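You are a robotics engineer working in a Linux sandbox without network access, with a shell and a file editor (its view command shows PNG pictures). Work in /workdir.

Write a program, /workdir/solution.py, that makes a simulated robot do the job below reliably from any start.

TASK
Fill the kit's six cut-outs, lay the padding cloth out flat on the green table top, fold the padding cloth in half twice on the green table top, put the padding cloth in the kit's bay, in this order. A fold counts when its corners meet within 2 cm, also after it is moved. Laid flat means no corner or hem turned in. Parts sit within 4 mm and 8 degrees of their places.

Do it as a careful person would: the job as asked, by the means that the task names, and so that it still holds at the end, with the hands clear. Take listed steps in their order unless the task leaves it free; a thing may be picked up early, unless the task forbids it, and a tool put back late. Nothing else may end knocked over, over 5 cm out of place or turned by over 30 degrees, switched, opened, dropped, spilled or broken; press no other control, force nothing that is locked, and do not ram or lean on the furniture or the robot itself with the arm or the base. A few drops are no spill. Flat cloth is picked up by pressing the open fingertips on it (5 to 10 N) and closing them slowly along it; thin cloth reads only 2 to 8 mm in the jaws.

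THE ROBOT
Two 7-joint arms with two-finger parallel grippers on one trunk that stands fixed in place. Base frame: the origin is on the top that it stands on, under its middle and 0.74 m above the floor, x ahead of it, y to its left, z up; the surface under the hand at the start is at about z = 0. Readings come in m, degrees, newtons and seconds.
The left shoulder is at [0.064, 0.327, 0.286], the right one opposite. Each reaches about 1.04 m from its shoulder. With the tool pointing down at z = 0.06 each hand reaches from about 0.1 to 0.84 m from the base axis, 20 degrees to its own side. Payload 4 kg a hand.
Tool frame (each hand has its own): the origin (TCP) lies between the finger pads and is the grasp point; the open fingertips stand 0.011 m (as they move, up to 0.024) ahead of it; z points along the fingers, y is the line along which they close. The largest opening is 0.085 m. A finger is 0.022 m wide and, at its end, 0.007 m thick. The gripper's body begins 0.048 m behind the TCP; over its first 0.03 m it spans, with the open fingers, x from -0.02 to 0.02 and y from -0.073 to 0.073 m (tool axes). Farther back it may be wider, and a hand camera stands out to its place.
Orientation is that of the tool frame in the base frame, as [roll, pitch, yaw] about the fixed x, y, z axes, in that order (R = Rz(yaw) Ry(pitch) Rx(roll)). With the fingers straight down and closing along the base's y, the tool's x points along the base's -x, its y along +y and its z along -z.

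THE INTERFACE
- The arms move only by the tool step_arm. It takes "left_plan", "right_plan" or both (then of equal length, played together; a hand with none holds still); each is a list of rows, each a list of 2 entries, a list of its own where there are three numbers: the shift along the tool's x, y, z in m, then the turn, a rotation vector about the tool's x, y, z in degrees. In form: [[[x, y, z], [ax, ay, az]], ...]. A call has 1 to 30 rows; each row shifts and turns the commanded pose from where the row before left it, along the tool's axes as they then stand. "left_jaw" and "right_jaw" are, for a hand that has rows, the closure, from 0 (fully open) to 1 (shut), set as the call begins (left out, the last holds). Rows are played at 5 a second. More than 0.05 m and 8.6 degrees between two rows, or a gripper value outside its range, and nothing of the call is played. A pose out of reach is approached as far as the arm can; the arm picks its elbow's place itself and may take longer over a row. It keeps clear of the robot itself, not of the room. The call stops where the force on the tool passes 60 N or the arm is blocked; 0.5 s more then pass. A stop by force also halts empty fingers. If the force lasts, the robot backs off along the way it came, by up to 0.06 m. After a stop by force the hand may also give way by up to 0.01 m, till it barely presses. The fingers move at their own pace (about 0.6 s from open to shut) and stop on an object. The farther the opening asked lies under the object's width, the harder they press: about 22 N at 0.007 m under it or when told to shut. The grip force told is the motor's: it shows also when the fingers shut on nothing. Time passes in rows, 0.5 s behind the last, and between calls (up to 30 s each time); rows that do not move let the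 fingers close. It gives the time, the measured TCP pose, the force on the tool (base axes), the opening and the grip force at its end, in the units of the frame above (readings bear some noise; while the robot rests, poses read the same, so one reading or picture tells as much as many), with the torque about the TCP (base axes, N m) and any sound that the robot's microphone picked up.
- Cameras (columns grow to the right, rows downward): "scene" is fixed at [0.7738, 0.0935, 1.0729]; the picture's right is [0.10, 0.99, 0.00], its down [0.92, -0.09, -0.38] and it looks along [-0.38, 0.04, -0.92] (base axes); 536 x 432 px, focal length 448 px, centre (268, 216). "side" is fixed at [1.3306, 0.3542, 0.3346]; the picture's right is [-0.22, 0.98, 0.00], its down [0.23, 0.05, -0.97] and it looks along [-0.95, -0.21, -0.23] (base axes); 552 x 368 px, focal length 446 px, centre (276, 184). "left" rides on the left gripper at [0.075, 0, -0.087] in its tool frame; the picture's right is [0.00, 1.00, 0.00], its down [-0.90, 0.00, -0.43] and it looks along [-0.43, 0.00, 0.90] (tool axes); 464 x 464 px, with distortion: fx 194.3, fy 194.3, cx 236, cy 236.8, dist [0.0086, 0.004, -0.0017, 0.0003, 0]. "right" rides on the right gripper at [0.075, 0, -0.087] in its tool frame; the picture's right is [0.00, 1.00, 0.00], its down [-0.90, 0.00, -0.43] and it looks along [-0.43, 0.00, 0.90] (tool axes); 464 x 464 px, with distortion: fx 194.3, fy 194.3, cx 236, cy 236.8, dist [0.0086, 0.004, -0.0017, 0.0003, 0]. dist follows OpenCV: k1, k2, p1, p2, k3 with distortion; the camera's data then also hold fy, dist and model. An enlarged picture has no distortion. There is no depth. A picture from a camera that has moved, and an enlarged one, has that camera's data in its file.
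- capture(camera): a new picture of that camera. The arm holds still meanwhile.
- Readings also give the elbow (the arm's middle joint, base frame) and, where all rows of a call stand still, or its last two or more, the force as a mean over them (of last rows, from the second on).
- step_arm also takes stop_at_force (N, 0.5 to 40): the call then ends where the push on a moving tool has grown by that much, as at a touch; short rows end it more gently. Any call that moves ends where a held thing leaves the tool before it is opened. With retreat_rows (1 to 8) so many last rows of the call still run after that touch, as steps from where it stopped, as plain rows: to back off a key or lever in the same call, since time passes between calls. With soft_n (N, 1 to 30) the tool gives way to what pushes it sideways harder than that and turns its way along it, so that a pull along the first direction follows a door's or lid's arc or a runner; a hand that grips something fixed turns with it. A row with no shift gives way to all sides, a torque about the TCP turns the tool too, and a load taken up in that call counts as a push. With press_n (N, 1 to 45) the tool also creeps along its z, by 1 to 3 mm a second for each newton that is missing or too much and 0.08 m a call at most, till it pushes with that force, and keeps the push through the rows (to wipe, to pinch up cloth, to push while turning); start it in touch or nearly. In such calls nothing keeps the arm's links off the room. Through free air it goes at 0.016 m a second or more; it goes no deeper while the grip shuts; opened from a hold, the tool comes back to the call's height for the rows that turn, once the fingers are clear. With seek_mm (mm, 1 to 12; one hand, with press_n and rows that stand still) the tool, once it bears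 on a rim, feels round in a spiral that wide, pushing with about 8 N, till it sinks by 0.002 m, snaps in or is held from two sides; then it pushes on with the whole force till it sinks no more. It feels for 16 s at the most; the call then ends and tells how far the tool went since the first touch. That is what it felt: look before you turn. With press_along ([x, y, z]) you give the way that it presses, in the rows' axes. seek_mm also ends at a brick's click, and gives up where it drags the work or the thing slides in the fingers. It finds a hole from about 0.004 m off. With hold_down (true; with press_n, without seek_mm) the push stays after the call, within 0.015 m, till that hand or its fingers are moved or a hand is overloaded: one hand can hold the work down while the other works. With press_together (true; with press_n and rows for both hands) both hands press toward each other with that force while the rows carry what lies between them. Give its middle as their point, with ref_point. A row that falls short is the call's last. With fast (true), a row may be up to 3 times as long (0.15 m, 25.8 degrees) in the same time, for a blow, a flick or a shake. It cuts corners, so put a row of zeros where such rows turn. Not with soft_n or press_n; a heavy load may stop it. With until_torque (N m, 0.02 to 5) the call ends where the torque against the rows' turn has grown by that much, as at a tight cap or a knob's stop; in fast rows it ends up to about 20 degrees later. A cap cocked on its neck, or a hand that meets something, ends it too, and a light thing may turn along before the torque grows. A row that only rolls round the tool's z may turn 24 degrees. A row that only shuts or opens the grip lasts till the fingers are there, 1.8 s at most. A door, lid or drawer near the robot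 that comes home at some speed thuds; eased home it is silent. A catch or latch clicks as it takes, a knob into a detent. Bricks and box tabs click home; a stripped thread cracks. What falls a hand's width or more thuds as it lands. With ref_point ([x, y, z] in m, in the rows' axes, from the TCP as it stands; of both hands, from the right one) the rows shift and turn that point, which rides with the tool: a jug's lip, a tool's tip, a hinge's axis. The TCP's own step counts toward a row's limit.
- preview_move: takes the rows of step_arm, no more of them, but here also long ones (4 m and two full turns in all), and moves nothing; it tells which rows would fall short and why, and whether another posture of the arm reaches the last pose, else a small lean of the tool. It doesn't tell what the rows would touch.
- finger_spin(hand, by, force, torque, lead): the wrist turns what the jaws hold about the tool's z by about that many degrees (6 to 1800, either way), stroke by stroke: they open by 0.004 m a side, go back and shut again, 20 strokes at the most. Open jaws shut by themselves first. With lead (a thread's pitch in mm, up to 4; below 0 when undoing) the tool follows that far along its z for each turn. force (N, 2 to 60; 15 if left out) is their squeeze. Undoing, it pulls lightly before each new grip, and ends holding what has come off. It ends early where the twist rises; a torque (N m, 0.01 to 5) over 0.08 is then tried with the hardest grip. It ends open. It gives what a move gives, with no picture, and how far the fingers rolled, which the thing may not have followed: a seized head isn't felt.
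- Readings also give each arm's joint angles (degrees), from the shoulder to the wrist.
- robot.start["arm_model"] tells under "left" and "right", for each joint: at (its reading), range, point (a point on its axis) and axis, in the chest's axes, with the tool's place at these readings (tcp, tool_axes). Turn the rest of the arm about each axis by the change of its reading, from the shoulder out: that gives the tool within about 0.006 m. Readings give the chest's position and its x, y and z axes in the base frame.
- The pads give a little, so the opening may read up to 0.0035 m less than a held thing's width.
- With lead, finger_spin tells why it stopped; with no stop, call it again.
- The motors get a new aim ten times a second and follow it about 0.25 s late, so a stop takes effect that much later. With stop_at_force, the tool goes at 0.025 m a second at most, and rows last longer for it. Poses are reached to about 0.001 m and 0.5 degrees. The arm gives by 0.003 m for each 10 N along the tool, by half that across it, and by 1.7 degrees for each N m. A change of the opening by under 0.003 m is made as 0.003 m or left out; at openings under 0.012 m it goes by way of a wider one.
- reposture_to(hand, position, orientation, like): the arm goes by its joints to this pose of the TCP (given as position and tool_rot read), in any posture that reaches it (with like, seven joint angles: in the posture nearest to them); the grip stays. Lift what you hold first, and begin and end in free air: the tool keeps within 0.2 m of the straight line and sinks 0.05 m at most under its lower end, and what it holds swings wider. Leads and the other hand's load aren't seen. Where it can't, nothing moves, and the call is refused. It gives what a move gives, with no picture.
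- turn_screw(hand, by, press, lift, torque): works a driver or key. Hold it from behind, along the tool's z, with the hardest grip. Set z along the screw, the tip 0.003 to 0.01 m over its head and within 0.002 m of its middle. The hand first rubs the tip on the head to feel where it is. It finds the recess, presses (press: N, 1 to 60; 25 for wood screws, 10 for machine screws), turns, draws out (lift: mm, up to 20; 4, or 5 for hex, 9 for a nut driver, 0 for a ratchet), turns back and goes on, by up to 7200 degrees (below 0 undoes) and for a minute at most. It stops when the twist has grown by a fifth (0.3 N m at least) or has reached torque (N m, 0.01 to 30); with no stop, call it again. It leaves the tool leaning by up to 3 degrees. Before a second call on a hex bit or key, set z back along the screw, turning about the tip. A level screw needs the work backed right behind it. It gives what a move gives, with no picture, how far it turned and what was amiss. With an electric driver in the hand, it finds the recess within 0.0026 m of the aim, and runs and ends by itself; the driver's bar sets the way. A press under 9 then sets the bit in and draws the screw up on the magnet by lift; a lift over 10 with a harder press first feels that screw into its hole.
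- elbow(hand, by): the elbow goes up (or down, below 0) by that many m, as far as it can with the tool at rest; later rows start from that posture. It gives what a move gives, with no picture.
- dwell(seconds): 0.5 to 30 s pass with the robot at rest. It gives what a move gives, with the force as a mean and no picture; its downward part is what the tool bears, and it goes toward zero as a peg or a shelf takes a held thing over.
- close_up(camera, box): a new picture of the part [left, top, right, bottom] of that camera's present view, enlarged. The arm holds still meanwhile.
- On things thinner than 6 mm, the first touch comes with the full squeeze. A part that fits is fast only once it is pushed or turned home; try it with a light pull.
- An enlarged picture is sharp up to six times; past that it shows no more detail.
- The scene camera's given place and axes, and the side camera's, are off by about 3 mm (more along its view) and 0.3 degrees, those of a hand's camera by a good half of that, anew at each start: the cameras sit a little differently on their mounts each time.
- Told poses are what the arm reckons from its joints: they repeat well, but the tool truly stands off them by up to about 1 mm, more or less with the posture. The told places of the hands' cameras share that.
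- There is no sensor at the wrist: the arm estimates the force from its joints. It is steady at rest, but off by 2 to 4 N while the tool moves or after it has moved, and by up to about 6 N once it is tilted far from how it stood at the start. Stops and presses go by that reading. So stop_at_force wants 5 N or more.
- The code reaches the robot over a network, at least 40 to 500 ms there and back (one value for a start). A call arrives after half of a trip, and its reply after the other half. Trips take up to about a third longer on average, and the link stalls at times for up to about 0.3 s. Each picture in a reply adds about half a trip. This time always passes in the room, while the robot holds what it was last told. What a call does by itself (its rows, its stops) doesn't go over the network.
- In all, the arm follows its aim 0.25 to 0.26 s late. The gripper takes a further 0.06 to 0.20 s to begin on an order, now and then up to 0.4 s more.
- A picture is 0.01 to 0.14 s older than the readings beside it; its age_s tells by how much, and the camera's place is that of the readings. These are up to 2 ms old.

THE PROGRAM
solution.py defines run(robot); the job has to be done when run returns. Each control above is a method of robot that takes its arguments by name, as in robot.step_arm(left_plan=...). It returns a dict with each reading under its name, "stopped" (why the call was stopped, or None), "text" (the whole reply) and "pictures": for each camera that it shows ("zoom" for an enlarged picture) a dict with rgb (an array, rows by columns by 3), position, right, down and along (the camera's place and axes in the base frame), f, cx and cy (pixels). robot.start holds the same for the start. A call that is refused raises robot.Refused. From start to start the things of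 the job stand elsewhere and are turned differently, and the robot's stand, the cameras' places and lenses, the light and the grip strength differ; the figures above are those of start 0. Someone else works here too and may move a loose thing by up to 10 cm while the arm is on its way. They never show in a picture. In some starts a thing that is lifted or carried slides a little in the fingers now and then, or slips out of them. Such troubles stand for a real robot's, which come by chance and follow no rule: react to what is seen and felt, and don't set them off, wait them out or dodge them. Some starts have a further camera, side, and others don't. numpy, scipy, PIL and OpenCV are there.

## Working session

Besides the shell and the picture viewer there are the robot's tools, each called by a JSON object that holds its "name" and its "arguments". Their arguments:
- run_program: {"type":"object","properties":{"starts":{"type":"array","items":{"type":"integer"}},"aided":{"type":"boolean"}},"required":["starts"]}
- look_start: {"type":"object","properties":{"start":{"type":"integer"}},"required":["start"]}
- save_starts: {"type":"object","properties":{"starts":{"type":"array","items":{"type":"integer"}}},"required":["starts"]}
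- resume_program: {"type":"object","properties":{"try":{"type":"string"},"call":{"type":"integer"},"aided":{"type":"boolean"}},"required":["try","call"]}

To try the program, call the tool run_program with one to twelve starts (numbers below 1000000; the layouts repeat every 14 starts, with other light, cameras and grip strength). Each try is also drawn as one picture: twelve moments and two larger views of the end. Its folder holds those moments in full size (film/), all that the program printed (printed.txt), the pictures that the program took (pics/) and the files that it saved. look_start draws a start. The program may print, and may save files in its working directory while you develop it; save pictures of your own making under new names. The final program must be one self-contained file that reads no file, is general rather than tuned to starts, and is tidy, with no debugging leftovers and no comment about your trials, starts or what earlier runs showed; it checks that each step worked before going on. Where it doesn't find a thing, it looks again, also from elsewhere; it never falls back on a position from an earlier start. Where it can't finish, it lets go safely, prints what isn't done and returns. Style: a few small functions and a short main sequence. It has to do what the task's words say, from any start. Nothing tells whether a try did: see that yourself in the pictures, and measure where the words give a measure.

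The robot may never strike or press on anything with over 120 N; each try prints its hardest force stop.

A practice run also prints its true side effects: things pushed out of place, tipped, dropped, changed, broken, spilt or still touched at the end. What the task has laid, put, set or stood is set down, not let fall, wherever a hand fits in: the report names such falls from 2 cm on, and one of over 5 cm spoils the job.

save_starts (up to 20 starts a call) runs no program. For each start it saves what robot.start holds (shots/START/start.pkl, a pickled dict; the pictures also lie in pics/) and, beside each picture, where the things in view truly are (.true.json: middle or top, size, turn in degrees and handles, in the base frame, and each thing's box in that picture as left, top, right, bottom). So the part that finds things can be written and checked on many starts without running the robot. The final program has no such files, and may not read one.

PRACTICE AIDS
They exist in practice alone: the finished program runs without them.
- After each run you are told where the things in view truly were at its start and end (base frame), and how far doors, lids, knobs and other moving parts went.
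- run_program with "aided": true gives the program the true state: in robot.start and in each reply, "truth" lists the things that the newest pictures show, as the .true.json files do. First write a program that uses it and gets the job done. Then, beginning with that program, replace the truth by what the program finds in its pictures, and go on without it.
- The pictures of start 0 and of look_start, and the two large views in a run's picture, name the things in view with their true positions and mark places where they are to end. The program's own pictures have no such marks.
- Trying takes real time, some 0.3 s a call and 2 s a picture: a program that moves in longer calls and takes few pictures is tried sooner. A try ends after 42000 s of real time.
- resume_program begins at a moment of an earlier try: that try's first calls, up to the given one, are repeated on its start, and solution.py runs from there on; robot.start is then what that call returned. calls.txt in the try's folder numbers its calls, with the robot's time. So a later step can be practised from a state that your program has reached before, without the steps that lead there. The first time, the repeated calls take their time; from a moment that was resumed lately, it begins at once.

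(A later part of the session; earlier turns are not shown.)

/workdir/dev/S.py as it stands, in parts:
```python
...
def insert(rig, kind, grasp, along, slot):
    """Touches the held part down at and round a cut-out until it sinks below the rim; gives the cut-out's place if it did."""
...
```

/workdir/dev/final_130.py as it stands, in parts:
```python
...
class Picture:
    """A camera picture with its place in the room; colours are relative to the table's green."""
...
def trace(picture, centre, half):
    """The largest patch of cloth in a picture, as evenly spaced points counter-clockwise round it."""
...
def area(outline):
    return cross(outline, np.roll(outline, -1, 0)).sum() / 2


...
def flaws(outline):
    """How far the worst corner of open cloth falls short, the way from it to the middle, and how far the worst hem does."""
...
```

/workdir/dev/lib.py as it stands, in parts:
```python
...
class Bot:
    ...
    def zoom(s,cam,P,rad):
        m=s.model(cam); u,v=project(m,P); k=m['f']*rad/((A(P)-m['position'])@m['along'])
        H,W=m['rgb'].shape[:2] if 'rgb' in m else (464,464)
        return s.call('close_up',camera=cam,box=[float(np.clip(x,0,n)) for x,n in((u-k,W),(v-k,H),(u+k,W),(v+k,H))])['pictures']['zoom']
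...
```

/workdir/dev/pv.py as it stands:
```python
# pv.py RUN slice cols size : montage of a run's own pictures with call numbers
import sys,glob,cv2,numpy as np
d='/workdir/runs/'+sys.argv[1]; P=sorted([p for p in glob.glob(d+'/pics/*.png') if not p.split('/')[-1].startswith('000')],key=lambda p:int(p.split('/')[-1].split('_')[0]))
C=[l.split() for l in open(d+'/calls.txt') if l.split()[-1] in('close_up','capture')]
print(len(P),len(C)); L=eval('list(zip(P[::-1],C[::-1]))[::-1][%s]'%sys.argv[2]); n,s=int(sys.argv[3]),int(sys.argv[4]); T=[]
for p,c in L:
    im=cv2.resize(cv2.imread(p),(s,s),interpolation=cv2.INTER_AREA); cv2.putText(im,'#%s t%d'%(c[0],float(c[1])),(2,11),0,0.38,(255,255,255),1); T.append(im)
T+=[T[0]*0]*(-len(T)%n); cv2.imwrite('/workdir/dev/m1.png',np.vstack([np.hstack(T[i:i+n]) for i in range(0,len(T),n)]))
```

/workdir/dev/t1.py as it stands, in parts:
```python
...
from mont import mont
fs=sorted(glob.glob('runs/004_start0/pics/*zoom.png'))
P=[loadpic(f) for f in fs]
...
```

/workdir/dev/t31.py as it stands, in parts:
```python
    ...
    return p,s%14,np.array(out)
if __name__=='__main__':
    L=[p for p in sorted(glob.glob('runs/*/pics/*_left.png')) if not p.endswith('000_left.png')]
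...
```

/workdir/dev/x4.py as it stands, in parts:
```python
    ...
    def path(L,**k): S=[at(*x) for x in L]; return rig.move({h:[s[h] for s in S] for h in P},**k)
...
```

```bash
cd /workdir; sed -n 1151,1499p solution.py
```

```text
        if 0.24 < length(chord) < 0.33 and len(between) * SPACING < 0.42:
            bends = [abs(wrap(heading(way) - heading(chord))) for way in (first.ahead, -second.behind)]
            cost = (abs(first.angle - 90) + abs(second.angle - 90) + sum(bends) / 2) / 40
            cost += abs(length(chord) - 0.305) / 0.03 + abs(cross(between - first.tip, chord)).max() / 0.025
            cost += (1 - unit(heading(chord) - 90) @ facing) / 2
            options.append((cost, first, second))
    return min(options, key=lambda option: option[0], default=(np.inf, None, None))


def lay_open(rig, work, first, second, over=False):
    """Takes the cloth up by a hem's corners and lays it down open, or turned over; gives the way its far hem faces."""
    ends = (first.tip, first.ahead, first.behind), (second.tip, second.behind, second.ahead)
    grips = share_out(*[(tip + 0.031 * hem + 0.015 * side, heading(hem)) for tip, hem, side in ends])
    facing = heading(second.tip - first.tip) - 90
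    turn = wrap(work.yaw + 90 - heading(grips["left"][0] - grips["right"][0]))
    way = work.yaw + 180 * ((abs(wrap(facing + turn - work.yaw)) > 90) != over)
    end = Place(work.xy + (CLOTH / 2 - 0.015 - 0.02 * over) * unit(way), way)
    if (pinch(rig, stance(rig, grips, turn, work.xy), PINCH, 4) and tauten(rig, CLOTH - 0.074)
            and lay(rig, turn, end, Glide(0.305, 0.245, 0.12)) and not over):
        rig.grip(SIDE, 0, rows=4, press_n=4)
        wider = {hand: [Pose(rig.pose(hand).xy + 0.028 * SIDE[hand] * unit(work.yaw + 90), rig.pose(hand).z)] for hand in SIDE}
        rig.move(wider, step=0.008, settle=1, gap=0.056, press_n=4)
    let_go(rig, work)
    return -unit(way)


def nip_corner(rig, hand, yaw, tip, out, missing):
    """Gathers the cloth across a turned-under corner till the tip springs out, and smooths it again."""
    xy = tip - (missing + 0.024) * out
    if come_down(rig, {hand: Pose(xy, TOUCH_Z, fitting_yaw(hand, xy, yaw + 90, 180))}, 0.04):
        for gap, rows in (0.04, 5), (0.031, 2), (0.022, 2), (0.012, 2):
            rig.grip([hand], gap, rows=rows, press_n=7)
        rig.go(hand, Pose(xy + 0.006 * out, rig.pose(hand).z), step=0.005, settle=1)
        rig.grip([hand], 0.044, rows=5, press_n=3)


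def iron_corner(rig, hand, yaw, tip, out, missing):
    """Pins the cloth with one finger of a leaning hand while the other lifts a turned-over corner outward and lays it flat."""
    pin, stroke = np.clip(2 * missing + 0.028, 0.055, 0.09), []
    for gap, lean in zip(np.linspace(0.012, pin - 0.02, 7), (12, 12, 12, 11, 9, 6, 0)):
        ahead = np.interp(gap, (0.02, 0.05, FULL_GAP), (0.024, 0.0215, 0.011))
        along, z = turned((gap / 2 + 0.007, ahead), lean)
        stroke.append((gap, Pose(tip + (along - pin) * out, z + 0.001, yaw, -lean * out)))
    if come_down(rig, {hand: stroke[0][1]._replace(z=TOUCH_Z + 0.002)}, stroke[0][0]):
        for gap, pose in stroke:
            rig.go(hand, pose, turn=3, settle=2, gap=gap, press_n=7)


def unroll_corner(rig, hand, yaw, tip, out, missing):
    """Rolls a turned-under corner out against the table with the fingertips, and draws it back to its place."""
    start = Pose(tip - (missing + 0.012) * out, TOUCH_Z + 0.015, yaw)
    if come_down(rig, {hand: start}, 0):
        rig.go(hand, *[Pose(start.xy - share * missing * out, TOUCH_Z + z) for share, z in ((0.4, 0.005), (2, 0))], step=0.003)
        rig.grip([hand], 0, press_n=5)
        rig.go(hand, Pose(start.xy, rig.pose(hand).z), step=0.008, press_n=3)


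def mend_corner(rig, stroke, tip, centre, missing):
    """Works on a curled corner with the hand that reaches it best."""
    hand, out = min(SIDE, key=lambda each: abs(reach(each, tip) - 0.5)), heading(tip - centre)
    rig.park(OTHER[hand])
    stroke(rig, hand, stance(rig, {hand: (tip, out)})[hand].yaw, tip, unit(out), missing)
    rig.rise([hand], 0.07, step=0.012)


def stretch_hem(rig, first, second):
    """Presses on the two ends of a hem and draws them apart; coming down outward, the fingers turn no raised tip in."""
    along = heading(second - first)
    inset = turned([(0.025, 0.015), (-0.025, 0.015)], along)
    poses = stance(rig, share_out((first + inset[0], along), (second + inset[1], along)))
    by = max(CLOTH - length(second - first), 0) + 0.028
    if come_down(rig, {hand: pose._replace(z=TOUCH_Z + 0.018) for hand, pose in poses.items()}, PRESS_GAP):
        rig.move(apart(rig, hand_span(rig) + 0.016, TOUCH_Z), step=0.01)
        rig.grip(SIDE, PRESS_GAP, rows=4, press_n=4)
        rig.move({hand: [Pose(pose.xy + by / 2 * unit(heading(pose.xy - poses[OTHER[hand]].xy)), rig.pose(hand).z)]
                  for hand, pose in poses.items()}, step=0.004, settle=1, press_n=4)
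    rig.rise(SIDE, 0.07, step=0.012)


def smooth(rig, work, outline):
    """Takes curls and bumps out of open cloth as far as that goes; gives its outline."""
    stretched, plans = {}, {}
    while area(outline) > OPEN * CLOTH ** 2:
        square, ends = extent(outline, work.yaw)
        missing, curl, hems = length(square - ends), curls(outline, square, ends), sides(ends)
        curled = [i for i in np.argsort(-missing) if curl[i] > CURL or missing[i] > 0.0095 and i not in plans]
        slack = [i for i in np.argsort(hems) if stretched.get(i, 0) + 0.004 < hems[i] < CLOTH - 0.007]
        if curled and missing.max() < 0.036 and length(square.mean(0) - work.xy) < 0.06:
            worst, large = curled[0], missing[curled[0]] > 0.021
            plan = plans.setdefault(worst, [iron_corner, nip_corner, nip_corner, iron_corner, unroll_corner, iron_corner] if large else
                                    [nip_corner, iron_corner, unroll_corner, iron_corner, nip_corner])
            if len(plan) <= 4 * large:
                break
            mend_corner(rig, plan.pop(0), square[worst], square.mean(0), missing[worst])
        elif slack and not curled and all(hems[i] > CLOTH - 0.02 or i in slack for i in stretched):
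            stretched[slack[0]] = hems[slack[0]]
            stretch_hem(rig, ends[slack[0]], ends[(slack[0] + 1) % 4])
        else:
            break
        outline = survey(rig, middle(outline))
    return outline


def turn_over(rig, work, first, second):
    """Lays the cloth on its other face, irons the trailing corners there, and lays it open again from these."""
    facing = lay_open(rig, work, first, second, over=True)
    for strokes_left in 2, 1, 0:
        outline = survey(rig, work.xy)
        if area(outline) < 0.7 * CLOTH ** 2:
            return facing
        square, ends = extent(outline, heading(facing))
        missing = length(square - ends)[:2]
        if not (strokes_left and 0.0095 < missing.max() < 0.05):
            break
        mend_corner(rig, iron_corner, square[missing.argmax()], square.mean(0), missing.max())
    _, first, second = free_hem(outline, 8 * facing)
    return lay_open(rig, work, first, second) if first else facing


def flaws(outline):
    """How far the worst corner of open cloth falls short, the way from it to the middle, and how far the worst hem does."""
    if area(outline) < OPEN * CLOTH ** 2:
        return np.inf, np.zeros(2), np.inf
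    square, ends = extent(outline, 0)
    missing = np.maximum(length(square - ends), np.minimum(curls(outline, square, ends), 0.02))
    return missing.max(), unit(heading(square.mean(0) - square[missing.argmax()])), CLOTH - sides(ends).min()


def spread(rig, work):
    """Opens the cloth out flat and square on the table; gives its corners."""
    misses, facing, shares, unfurled = [], unit(0) / 2, [0], False
    for attempt in range(30):
        outline = survey(rig, work.xy)
        outline = smooth(rig, work, outline)
        share, (curl, away, slack) = area(outline) / CLOTH ** 2, flaws(outline)
        if curl < max(CURL, attempt / 1400) and slack < 0.014 + attempt / 2500:
            return frame(outline)
        stubborn = CURL <= curl < (0.07 if shares[-1] > OPEN else 0.036)
        cost, first, second = free_hem(outline, 4 * away if stubborn else facing)
        if cost < 4.3 and len(shares) < 6 and share > np.clip(shares[-1] + 0.05, 0.38, 0.75):
            facing, unfurled = (turn_over if stubborn else lay_open)(rig, work, first, second), False
            shares.append(share)
        else:
            unfurl(rig, work, take_up(rig, work, outline, misses, across=unfurled and share > 0.28))
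            let_go(rig, work)
            facing, shares, unfurled = unit(0) / 2, [0], True
    raise Failed("the cloth could not be laid out flat")


# ---------------------------------------------------------------- folding and packing

FOLD_PINCH, LEAD, OVERHANG, STACK = 0.048, CLOTH / 4 - 0.006, 0.075, 0.0165


def pinch_doubled(rig, poses):
    """Lifts doubled cloth by its fold, so that a ridge of both layers rises into the other hand's jaws."""
    crease, hems = poses["left"], poses["right"]._replace(z=TOUCH_Z + 0.001)
    if not come_down(rig, {"left": crease, "right": hems}, FOLD_PINCH):
        return False
    gather(rig, ["left"], FOLD_PINCH, 5, 8)
    if not holding(rig, ["left"]):
        return False
    for lift in 0.064, 0.076:
        rig.grip(["right"], FOLD_PINCH)
        rig.go("left", Pose(crease.xy + 0.004 * unit(heading(hems.xy - crease.xy)), TOUCH_Z + lift), step=0.012, settle=2)
        for gap, rows in (0.034, 3), (0.019, 3), (0.008, 3), (0, 6):
            rig.grip(["right"], gap, rows=rows)
        if 0.0028 < rig.gap("right") < 0.008:
            break
    rig.laden.add("right")
    rig.move(apart(rig, np.hypot(hand_span(rig), lift), 0.07), step=0.012)
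    return holding(rig, SIDE)


def slip_off(rig, hands, way):
    """Lets a laid fold out of the jaws without pushing its top layer back."""
    poses = {hand: rig.pose(hand) for hand in hands}
    rig.move({hand: [Pose(pose.xy + 0.006 * unit(way), pose.z)] for hand, pose in poses.items()}, gap=0.018, settle=3)
    rig.move({hand: [Pose(pose.xy + 0.016 * unit(way), pose.z + 0.04)] for hand, pose in poses.items()}, step=0.01, gap=0.028)


def track(start, end):
    """Where the folded edge goes, and how far it has turned, as the cloth's middle follows a smooth curve."""
    pull, t = length(end.xy - start.xy) / 3, np.linspace(0, 1, 13)[:, None]
    knots = start.xy, start.xy + pull * unit(start.yaw), end.xy - pull * unit(end.yaw), end.xy
    points = sum(ways * t ** i * (1 - t) ** (3 - i) * knot for i, (ways, knot) in enumerate(zip((1, 3, 3, 1), knots)))
    yaws = [*heading(np.gradient(points, axis=0).T)[1:-1], end.yaw]
    return [(xy + LEAD * unit(yaw), wrap(yaw - start.yaw)) for xy, yaw in zip(points[1:], yaws)]


def draw_up(rig, edge, end, doubled):
    """Draws the hanging cloth over the table's edge to a place; tells whether it got there."""
    z = LAID_Z if doubled else 0.05
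    if not carry(rig, SIDE, [(edge.xy + inside * unit(edge.yaw), z, 0) for inside in (-OVERHANG, 0.03)], step=0.015):
        return False
    if doubled:  # the weight that still hangs evens the layers out in the eased jaws
        rig.grip(["right"], 0.0145)
    stops = [(xy, z, by) for xy, by in track(edge, end)]
    stops[-1] = stops[-1][0], LAID_Z, stops[-1][2]
    return carry(rig, SIDE, stops, step=0.013, settle=1)


def fold(rig, work, points, end, doubled):
    """Lifts the cloth by its middle line, so that the halves hang together beside the table, and draws it back on."""
    a, b, c, d = points
    centre, edge, half = points.mean(0), work.edge, length(b + c - a - d) / 4
    line = wrap(heading(b + c - a - d), edge.yaw - 45, 180)
    turn, insets = edge.yaw - 90 - line, (0.008, 0.02) if doubled else (0.021, 0.021)
    grips = {hand: (centre + SIDE[hand] * (half - inset) * unit(line), line + 90) for hand, inset in zip(SIDE, insets)}
    poses = stance(rig, grips, turn, edge.xy)
    held = pinch_doubled(rig, poses) if doubled else pinch(rig, poses, FOLD_PINCH, 6)
    if held and hang(rig, edge.xy - OVERHANG * unit(edge.yaw), 0.2, turn):
        if draw_up(rig, edge, end, doubled):
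            slip_off(rig, SIDE, end.yaw)
        else:
            rig.rise(SIDE, 0.2, step=0.02)
    let_go(rig, work)


def stepped(picture, corner, along, across):
    """Whether an upper layer's edge shows well inside the side that runs from one corner along to another."""
    run, depth = np.mgrid[0.008:0.07:0.001, 0.01:0.06:0.001][..., None]
    grid = corner + run * unit(heading(along - corner)) + depth * unit(heading(across - corner))
    light = cv2.blur(np.nan_to_num(picture.colours(raised(grid, 0.002))[..., :2].mean(2)), (1, 7))
    sharp = cv2.morphologyEx(abs(np.gradient(light, axis=1)), cv2.MORPH_TOPHAT, np.ones((1, 7)))
    return np.mean(sharp[:, 7:].max(1) > 0.034) > 0.35


def folded(rig, outline, way, width):
    """The corners of cloth that lies neatly folded with a crease of some width facing a way, or None."""
    points = facing_first(frame(outline), way)
    excess = sides(points) - np.tile((width, CLOTH / 2), 2)
    astray = max(abs(cv2.pointPolygonTest(np.float32(points) * 1000, point * 1000, True)) for point in outline) / 1000
    fanned = any(stepped(rig.latest, *points[order]) for order in ([2, 3, 1], [2, 1, 3]))
    return points if -0.016 < excess.min() and excess.max() < 0.0135 and astray < 0.0145 and not fanned else None


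def tip_shortfall(rig, tip, centre):
    """How far a corner falls short of its place when seen from right above, as one does that stands up."""
    outline = overhead(rig, tip, 0.22)[1]
    short = np.inf if outline is None else ((tip - outline) @ unit(heading(tip - centre))).min()
    return short


def stack_height(rig, work, points):
    """How high the uppermost of the four stacked corners stands, from two slanting views of it."""
    tip, out, sights = points[2], unit(heading(points[2] - points[0])), []
    yaw = fitting_yaw("left", tip - 0.135 * out, heading(out) + 90, 180)
    for away in 0.18, 0.09:
        picture = rig.look("left", raised(tip, 0), yaw, 0.1, above=0.115, shift=-away * out)
        outline, eye = trace(picture, tip, 0.13), picture.position
        beyond = 0 if outline is None else ((outline - tip) @ out).max()
        sights.append((((tip - eye[:2]) @ out + beyond) / eye[2], beyond))
    return np.polyfit(*np.transpose(sights), 1)[0] + 0.002 - ground(work.tray, tip)


def first_fold(rig, work, points):
    """Folds along the middle line that will leave a flat-lying corner on top of the stack."""
    end, centre = Place(work.xy, (work.edge.yaw + 20) // 90 * 90), points.mean(0)
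    points = facing_first(points, work.edge.yaw)
    if tip_shortfall(rig, points[3], centre) > max(tip_shortfall(rig, points[0], centre), 0.002) + 0.002:
        points = np.roll(points, -1, 0)
    fold(rig, work, points, end, doubled=False)
    return folded(rig, survey(rig, end.xy, 0.22), end.yaw, CLOTH)


def second_fold(rig, work, points):
    end = Place(work.edge.xy + 0.15 * unit(work.edge.yaw), work.edge.yaw)
    fold(rig, work, np.roll(points, -1, 0), end, doubled=True)
    return folded(rig, survey(rig, end.xy, 0.17), end.yaw, CLOTH / 2)


def draw_into_bay(rig, tray, crease, depth):
    """Pins the folded cloth some depth behind its last crease, takes it by that and draws it over the bay's wall."""
    way, wall = unit(tray.yaw), tray.xy + turned((-0.115, BAY.mean(0)[1]), tray.yaw)
    turn, back = wrap(tray.yaw - crease.yaw), -unit(crease.yaw)
    far, width = 0.186 - depth / 3, depth + 0.014
    course = track(Place(crease.xy + (LEAD + depth - 0.022) * back, crease.yaw), Place(wall + 0.03 * way, tray.yaw))
    course.append((wall + far * way, turn))
    heights = (-0.09, -0.025, 0.03, 0.11, far), (0.048, 0.09, 0.09, 0.065, BAY_FLOOR + LAID_Z + 0.003)
    stops = [(place, np.interp((place - wall) @ way, *heights), by) for place, by in course]
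    poses = stance(rig, {"left": (crease.xy + (depth - width / 2) * back, crease.yaw)}, turn, wall)
    if pinch(rig, poses, width, 6, pinned=back) and carry(rig, ["left"], stops, step=0.015, settle=1):
        slip_off(rig, ["left"], tray.yaw)


def pack(rig, work, points):
    """Puts the folded cloth in the bay, taking it again if it stays behind; gives its corners if it lies there neatly."""
    tray, centre = find_tray(rig), points.mean(0)
    bay = tray.xy + turned(BAY.mean(0), tray.yaw)
    outline = survey(rig, centre, 0.17)
    for depth in 0.022, 0.027, 0.034, 0.044:
        points = folded(rig, outline, heading(points[1] - points[0]) - 90, CLOTH / 2)
        if points is None or length(middle(outline) - centre) > 0.12:
            break
        crease = outline[length(outline - points[:2].mean(0)).argmin()]
        draw_into_bay(rig, tray, Place(crease, heading(points[1] - points[0]) - 90), depth)
        let_go(rig, work)
        outline = survey(rig, bay, 0.17)
        inside = turned(outline - bay, -tray.yaw)
        if (abs(inside) < np.ptp(BAY, axis=0) / 2 + 0.004).all():
            return folded(rig, outline, tray.yaw, CLOTH / 2)
    return None


# ---------------------------------------------------------------- the job

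def fill_kit(rig):
    tray = find_tray(rig)
    calibrate(rig, tray)
    for kind, index in itertools.product(KINDS, range(len(ROWS))):
        tray = fill(rig, tray, kind, index)


def stow_cloth(rig):
    """Spreads, folds and packs the cloth, starting over where a step does not come out neatly."""
    work = work_place(rig, find_tray(rig))
    for attempt in range(8):
        points = spread(rig, work)
        for step in first_fold, second_fold, pack:
            points = step(rig, work, points)
            if points is None or step is not first_fold and stack_height(rig, work, points) > STACK + attempt / 1000:
                break
        else:
            return
    raise Failed("the cloth did not end up neatly folded in the bay")


def withdraw(rig):
    """Sets down whatever a hand still holds, and takes both hands clear."""
    for hand in SIDE:
        if rig.gap(hand) > 0.001 and rig.reading[hand + "_grasp_force"] > 10:
            rig.go(hand, Pose(rig.pose(hand).xy, TOUCH_Z), step=0.005, stop_at_force=6)
            rig.grip([hand], min(rig.gap(hand) + 0.02, FULL_GAP))
    rig.park_both()


def run(robot):
    rig = Rig(robot)
    steps = [(fill_kit, "filling the cut-outs"), (stow_cloth, "spreading, folding and packing the cloth")]
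    try:
        withdraw(rig)
        while steps:
            steps[0][0](rig)
            steps.pop(0)
    except (Failed, robot.Refused) as error:
        print(f"Stopped because {error}. Not done: {'; '.join(name for _, name in steps)}.")
    with contextlib.suppress(robot.Refused):
        withdraw(rig)
```

```bash
cd /workdir; ls runs/130_start88/pics | head -20; ls runs/130_start88/pics | wc -l; cat runs/130_start88/pics/$(ls runs/130_start88/pics | grep zoom.json | tail -1); head -20 runs/130_start88/calls.txt; ls dev | tr '\n' ' '; cat dev/final.sh
```

```text
000_left.json
000_left.png
000_right.json
000_right.png
000_scene.json
000_scene.png
000_side.json
000_side.png
008_left.json
008_left.png
009_left.json
009_left.png
012_zoom.json
012_zoom.png
015_zoom.json
015_zoom.png
017_left.json
017_left.png
020_zoom.json
020_zoom.png
148
{"position": [0.52, 0.3933, 0.2019], "right": [0.9987, -0.0513, 0.0032], "down": [-0.0477, -0.9004, 0.4325], "along": [-0.0193, -0.4321, -0.9017], "f": 405.2, "cx": 431.1, "cy": 425.9, "age_s": 0.107}1 1.0 s step_arm
2 6.1 s step_arm
3 7.1 s step_arm
4 12.8 s step_arm
5 16.2 s step_arm
6 16.3 s capture
7 16.4 s capture
8 21.0 s step_arm
9 21.1 s close_up
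10 26.5 s step_arm
11 26.5 s close_up
12 29.5 s step_arm
13 29.6 s capture
14 32.0 s step_arm
15 32.0 s close_up
16 33.2 s step_arm
17 33.3 s close_up
18 34.5 s step_arm
19 34.6 s close_up
20 36.5 s step_arm
S.py __pycache__ _v.py aided_parts.py build.sh bv.sh cl.py counter dev.py e121.py ed.py final.sh final_121.py final_130.py flip.py fold.pkl ix.py last.sh lastlog.sh lib.py m1.png m2.png m3.png m4.png mont.py old_e_cloth.py open.pkl pv.py seq.py sm.sh src_080 src_086 src_095 src_107 src_120 src_122 t1.py t10.py t11.py t12.py t13.py t14.py t15.py t16.py t17.py t18.py t19.py t2.py t20.py t21.py t22.py t23.py t24.py t25.py t3.py t30.py t31.pkl t31.py t32.py t33.py t34.py t35.py t36.py t37.py t38.py t39.py t4.py t5.py t6.py t7.py t8.py t9.py vw.py x0.py x1.py x10.py x11.py x12.py x13.py x14.py x15.py x16.py x17.py x18.py x19.py x2.py x20.py x21.py x22.py x23.py x24.py x25.py x26.py x27.py x28.py x29.py x3.py x30.py x31.py x32.py x33.py x34.py x35.py x36.py x37.py x38.py x39.py x4.py x40.py x41.py x42.py x43.py x44.py x45.py x5.py x6.py x7.py x8.py x9.py xm.py zm.sh #!/bin/bash
# final.sh : the self-contained program without dev hooks
cd /workdir; cat src/[a-y]_*.py | grep -v '#dev$' > solution.py; python3 -m py_compile solution.py; grep -n 'dev\b' solution.py; wc -l solution.py
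```

```bash
cd /workdir; cat > dev/audit.py <<'E'
import sys,glob,json,cv2,numpy as np,importlib.util
from multiprocessing import Pool
sp=importlib.util.spec_from_file_location('F','/workdir/dev/final_130.py'); F=importlib.util.module_from_spec(sp); sp.loader.exec_module(F)
def load(p):
    d=json.load(open(p[:-4]+'.json')); d['rgb']=cv2.imread(p)[...,::-1]; return d
def one(d):
    P=sorted([p for p in glob.glob(d+'/pics/*.png') if not p.split('/')[-1].startswith('000')],key=lambda p:int(p.split('/')[-1].split('_')[0]))
    first=[p for p in P if p.endswith('left.png')][0]
    rgb=cv2.GaussianBlur(F.Picture(load(first)).rgb,(0,0),1.5).reshape(-1,3)
    g=(rgb[:,0]<0.9*rgb[:,1])&(rgb[:,2]<rgb[:,1])&(rgb[:,1]>25); green=np.median(rgb[g],0)
    seq=[];last=None
    for p in P:
        if not p.endswith('zoom.png'): continue
        D=load(p)
        if D['position'][2]<0.3: continue
        pic=F.Picture(D,green)
        o=F.trace(pic,np.array(D['position'][:2]),0.34)
        if o is None: continue
        sh=F.area(o)/F.CLOTH**2; seq.append('%.2f'%sh)
        if sh>0.84 and D['position'][2]>0.44: last=(p,F.flaws(o),sh)
    return d,seq,last,len([p for p in P if p.endswith('left.png')])
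if __name__=='__main__':
    R=Pool(4).map(one,sorted(glob.glob('/workdir/runs/%s_start*'%sys.argv[1])))
    T=[]
    for d,seq,last,n in R:
        print(d.split('/')[-1],'views',n,'flat: share %.2f corner %.1f hem %.1f'%(last[2],last[1][0]*1e3,last[1][2]*1e3)); print('   ',' '.join(seq))
        im=cv2.resize(cv2.imread(last[0]),(440,440),interpolation=cv2.INTER_AREA); cv2.putText(im,d.split('start')[-1],(4,20),0,0.7,(255,255,255),2); T.append(im)
    T+=[T[0]*0]*(-len(T)%4); cv2.imwrite('/workdir/dev/m5.png',np.vstack([np.hstack(T[i:i+4]) for i in range(0,len(T),4)]))
E
python3 dev/audit.py 130
```

```text
130_start78 views 13 flat: share 0.99 corner 5.7 hem 6.7
    0.09 0.20 0.18 0.13 0.36 0.48 0.47 0.96 0.96 0.96 0.98 0.98 0.96 0.80 0.80 0.98 0.98 0.98 0.99 0.55 0.50 0.50 0.26 0.26 0.26
130_start79 views 11 flat: share 0.98 corner 6.9 hem 14.4
    0.11 0.28 0.03 0.24 0.22 0.29 0.26 0.25 0.17 0.34 0.34 0.32 0.21 0.29 0.43 0.43 0.24 0.37 0.46 0.45 0.89 0.91 0.92 0.95 0.96 0.96 0.98 0.48 0.51 0.50 0.26 0.26 0.26
130_start80 views 15 flat: share 1.00 corner 11.0 hem 5.9
    0.18 0.27 0.08 0.22 0.24 0.41 0.41 0.48 0.98 0.98 0.98 0.99 0.99 0.98 0.99 1.00 1.00 0.55 0.49 0.51 0.26 0.26 0.26
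130_start81 views 12 flat: share 1.00 corner 3.9 hem 5.7
    0.09 0.25 0.22 0.24 0.43 0.54 0.53 0.92 0.92 0.95 0.82 0.83 0.95 0.97 0.99 1.00 0.56 0.49 0.50 0.26 0.26 0.26
130_start82 views 13 flat: share 0.99 corner 6.5 hem 7.3
    0.19 0.23 0.17 0.20 0.28 0.49 0.48 0.96 0.97 0.97 0.99 0.99 0.98 0.86 0.99 0.55 0.45 0.51 0.27 0.27 0.15 0.16 0.13 0.37 0.52 0.52 0.97 0.99 0.99 0.54 0.47 0.51 0.26 0.26 0.15 0.14 0.23 0.18 0.31 0.35 0.20 0.30 0.54 0.54 0.93 0.94 0.94 0.95 0.92 0.92 0.93 0.98 0.96 0.96 0.96 0.98 0.96 0.97 0.97 0.96 0.98 1.00 0.54 0.45 0.51 0.27 0.27 0.17 0.29 0.48 0.48 0.45 0.24 0.21 0.34 0.34 0.19 0.08 0.33 0.42 0.42 0.14 0.21 0.43 0.43 0.79 0.96 0.96 0.98 0.99 0.54 0.47 0.51 0.26 0.26 0.26
130_start83 views 11 flat: share 0.99 corner 5.3 hem 3.8
    0.19 0.19 0.19 0.20 0.27 0.35 0.39 0.38 0.68 0.93 0.92 0.93 0.93 0.95 0.95 0.58 0.70 0.53 0.52 0.52 0.34 0.56 0.95 0.95 0.95 0.97 0.99 0.99 0.57 0.58 0.51 0.26 0.26 0.27
130_start84 views 13 flat: share 1.02 corner 4.9 hem 2.3
    0.10 0.21 0.08 0.20 0.07 0.20 0.07 0.21 0.19 0.23 0.48 0.48 0.48 0.48 0.19 0.24 0.49 0.48 0.49 0.14 0.48 0.48 0.85 0.87 0.87 0.86 0.90 0.93 0.95 0.98 0.98 0.98 0.84 0.84 0.98 0.99 0.99 1.00 1.01 1.02 0.54 0.47 0.52 0.26 0.26 0.26
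130_start85 views 11 flat: share 0.99 corner 5.6 hem 6.9
    0.07 0.21 0.18 0.25 0.25 0.35 0.35 0.36 0.45 0.45 0.44 0.43 0.54 0.54 0.97 0.99 0.53 0.47 0.51 0.26 0.26 0.26
130_start86 views 11 flat: share 1.00 corner 5.7 hem 6.4
    0.22 0.25 0.16 0.23 0.19 0.34 0.52 0.51 0.91 0.93 0.93 0.93 0.95 0.94 0.93 0.86 0.87 0.97 0.99 0.85 0.89 1.00 0.55 0.50 0.51 0.27 0.27 0.27
130_start87 views 25 flat: share 0.99 corner 4.5 hem 7.7
    0.22 0.22 0.22 0.29 0.27 0.48 0.86 0.89 0.93 0.98 0.99 0.61 0.64 0.51 0.25 0.25 0.26
130_start88 views 11 flat: share 0.99 corner 2.2 hem 5.6
    0.14 0.24 0.08 0.21 0.30 0.35 0.35 0.39 0.21 0.31 0.47 0.46 0.94 0.95 0.98 0.99 0.53 0.47 0.50 0.26 0.26 0.26
130_start90 views 16 flat: share 1.00 corner 4.4 hem 3.4
    0.23 0.23 0.23 0.32 0.54 0.94 0.98 0.96 0.83 0.84 0.99 0.98 1.00 0.60 0.74 0.51 0.26 0.26 0.26
```

View /workdir/dev/m5.png

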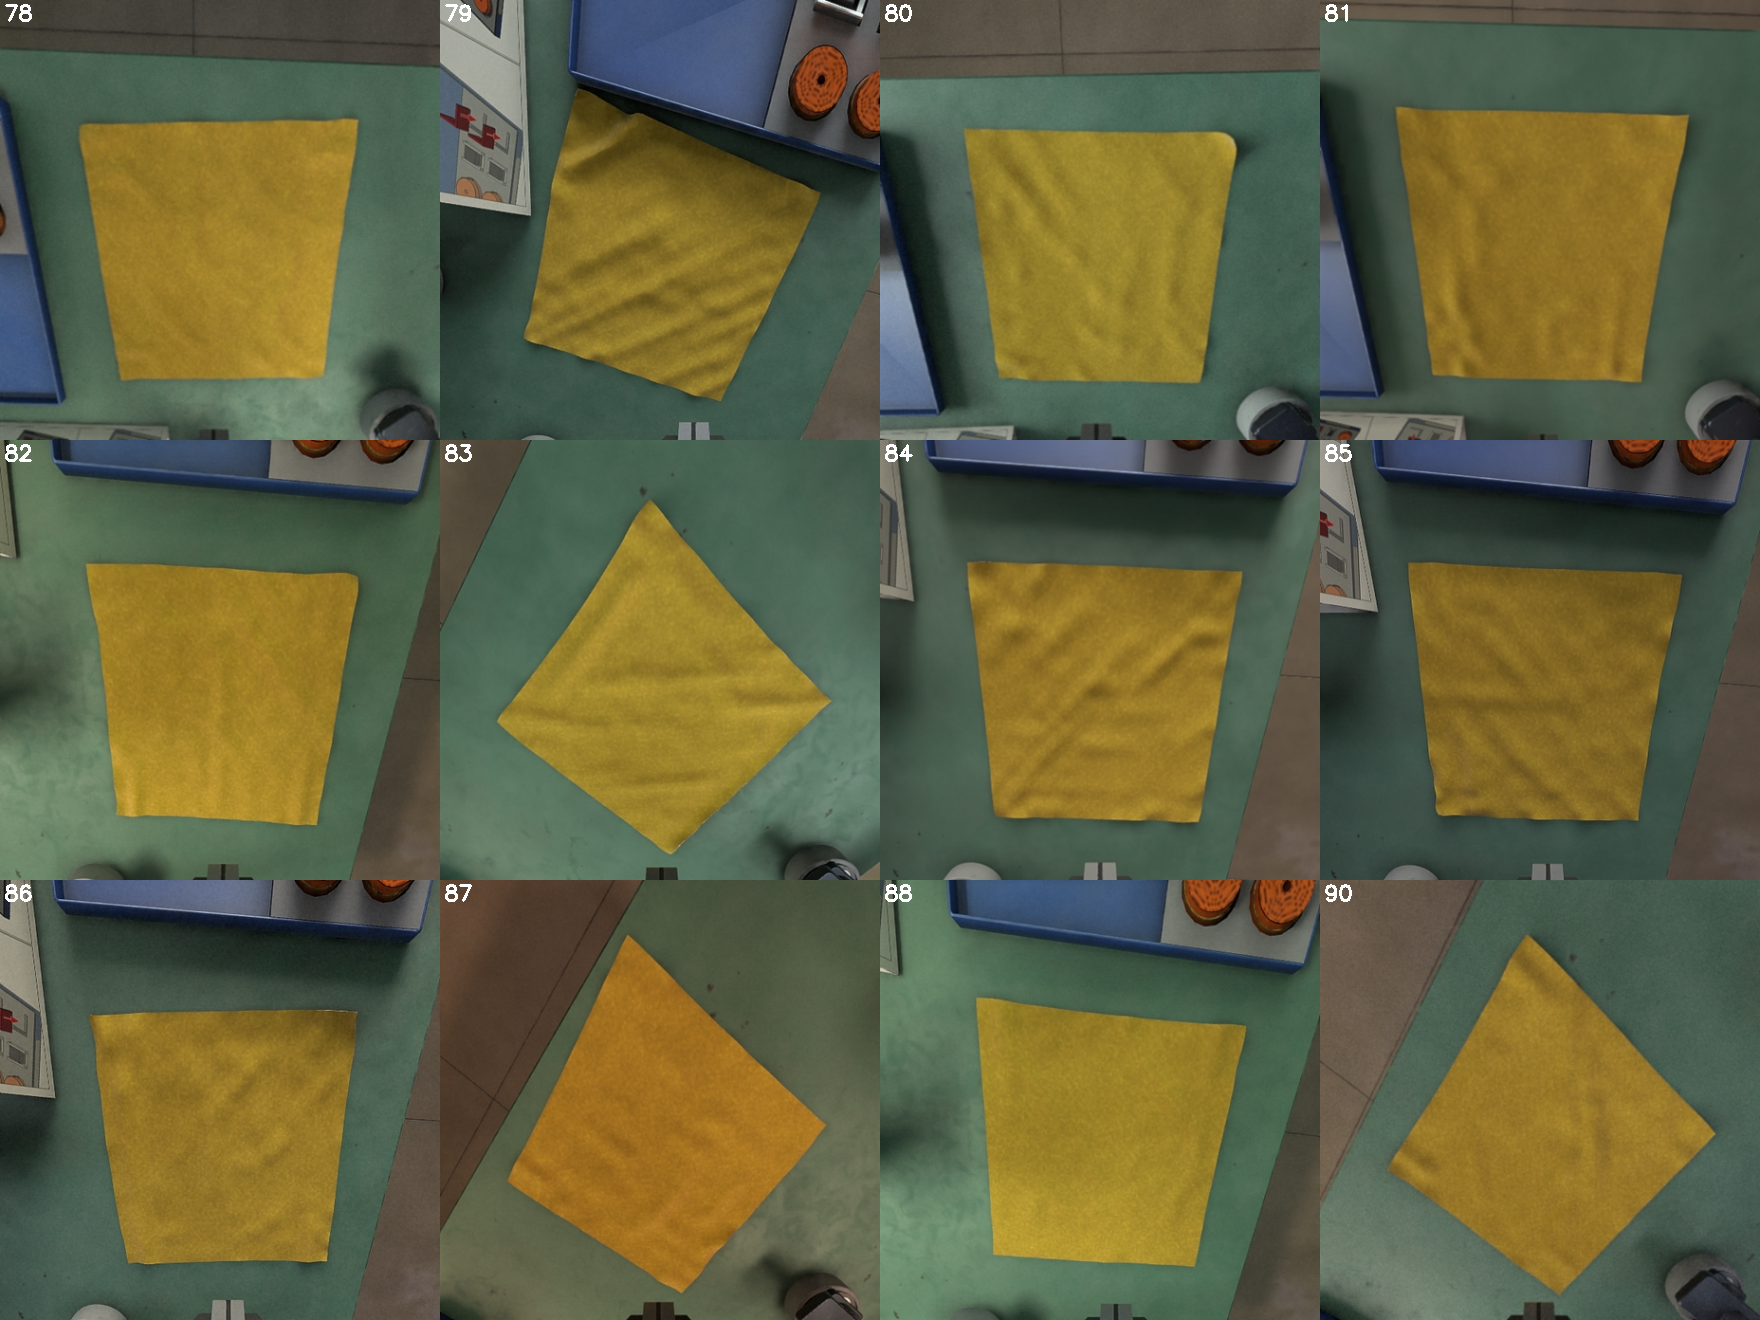

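```bash
cd /workdir; python3 - <<'E'
import glob,cv2,json,numpy as np,sys
sys.path.insert(0,'dev')
from audit import *
d,seq,last,n=one('/workdir/runs/130_start80')
print(last[0])
P=sorted([p for p in glob.glob(d+'/pics/*zoom.png')],key=lambda p:int(p.split('/')[-1].split('_')[0]))
i=P.index(last[0])
im=cv2.imread(last[0]);h,w=im.shape[:2]
T=[cv2.resize(im[int(h*.22):int(h*.42),int(w*.7):int(w*.9)],(420,420),interpolation=cv2.INTER_CUBIC)]
for p in P[i-3:i]+P[i+1:i+5]: T.append(cv2.resize(cv2.imread(p),(420,420),interpolation=cv2.INTER_AREA))
cv2.imwrite('dev/m6.png',np.vstack([np.hstack(T[:4]),np.hstack(T[4:8])]))
E
python3 dev/pv.py 130_start87 0:84 12 150; cp dev/m1.png dev/m7.png; python3 dev/pv.py 130_start90 0:60 12 150
```

```text
/workdir/runs/130_start80/pics/461_zoom.png
100 100
84 84
```

View /workdir/dev/m6.png

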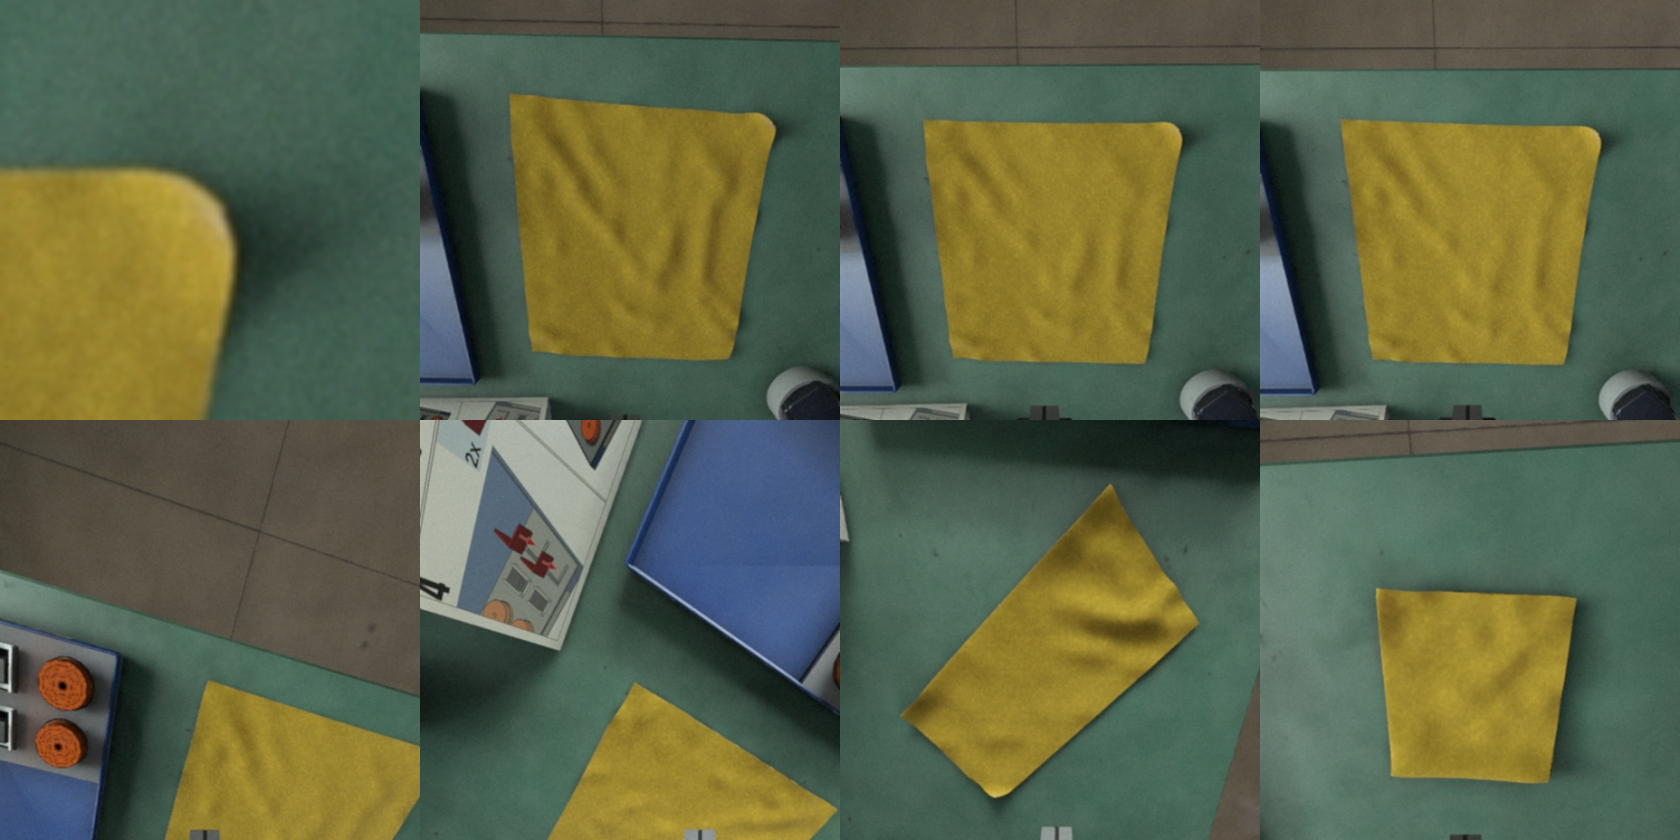

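View /workdir/dev/m7.png

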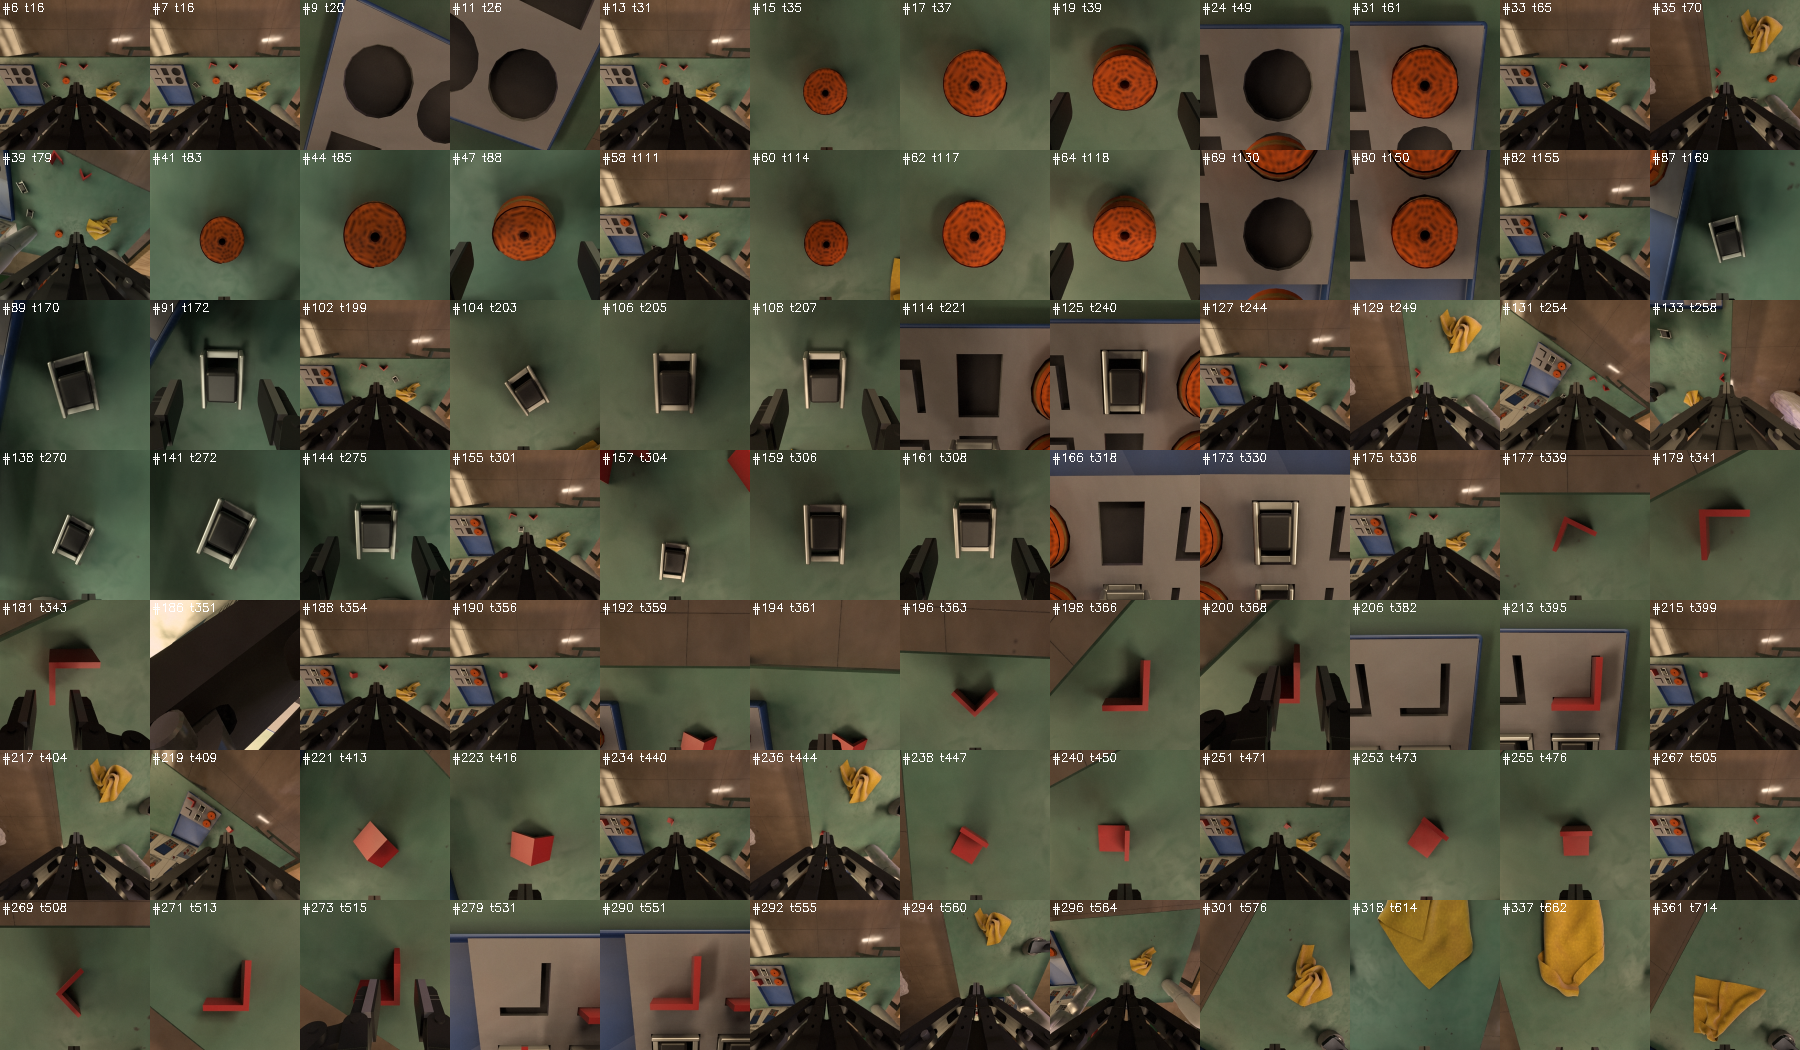

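View /workdir/dev/m1.png

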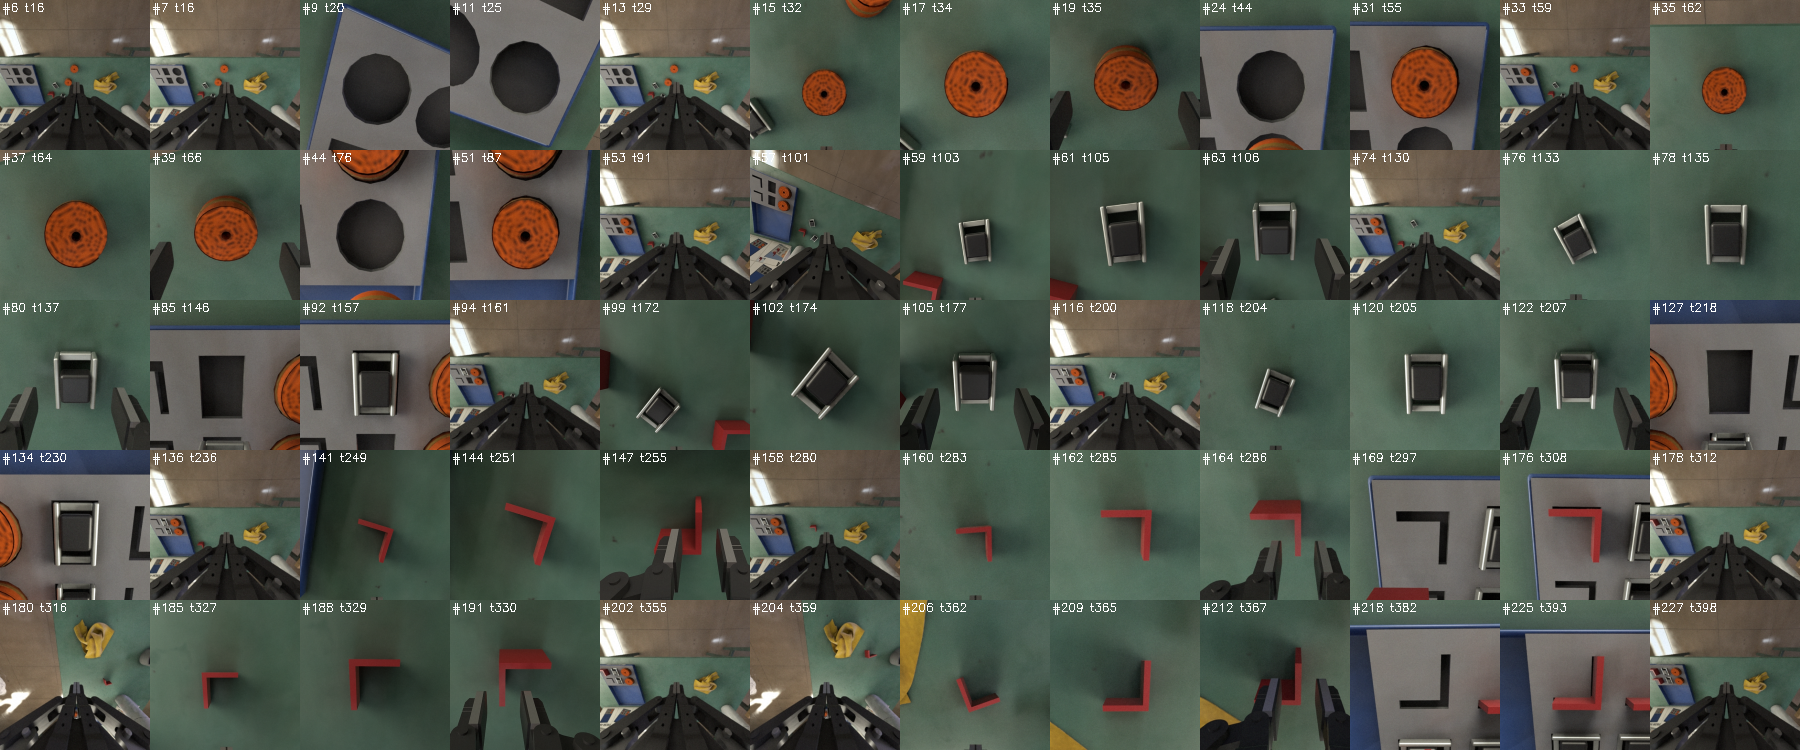

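```bash
cd /workdir; ls runs/130_start80/film; python3 - <<'E'
import glob,cv2,numpy as np
P=sorted(glob.glob('/workdir/runs/130_start80/film/*'))
T=[]
for p in P[8:10]:
    im=cv2.imread(p);h,w=im.shape[:2];print(p,h,w)
    T.append(cv2.resize(im[int(h*.6):int(h*.78),int(w*.28):int(w*.28)+int(h*.18)],(600,600),interpolation=cv2.INTER_CUBIC))
cv2.imwrite('/workdir/dev/m6.png',np.hstack(T))
E
python3 dev/pv.py 130_start80 -22:-4 6 300
```

```text
00_0s.png
01_37s.png
02_76s.png
03_113s.png
04_160s.png
05_224s.png
06_349s.png
07_488s.png
08_640s.png
09_753s.png
10_884s.png
11_1010s.png
/workdir/runs/130_start80/film/08_640s.png 400 640
/workdir/runs/130_start80/film/09_753s.png 400 640
78 78
```

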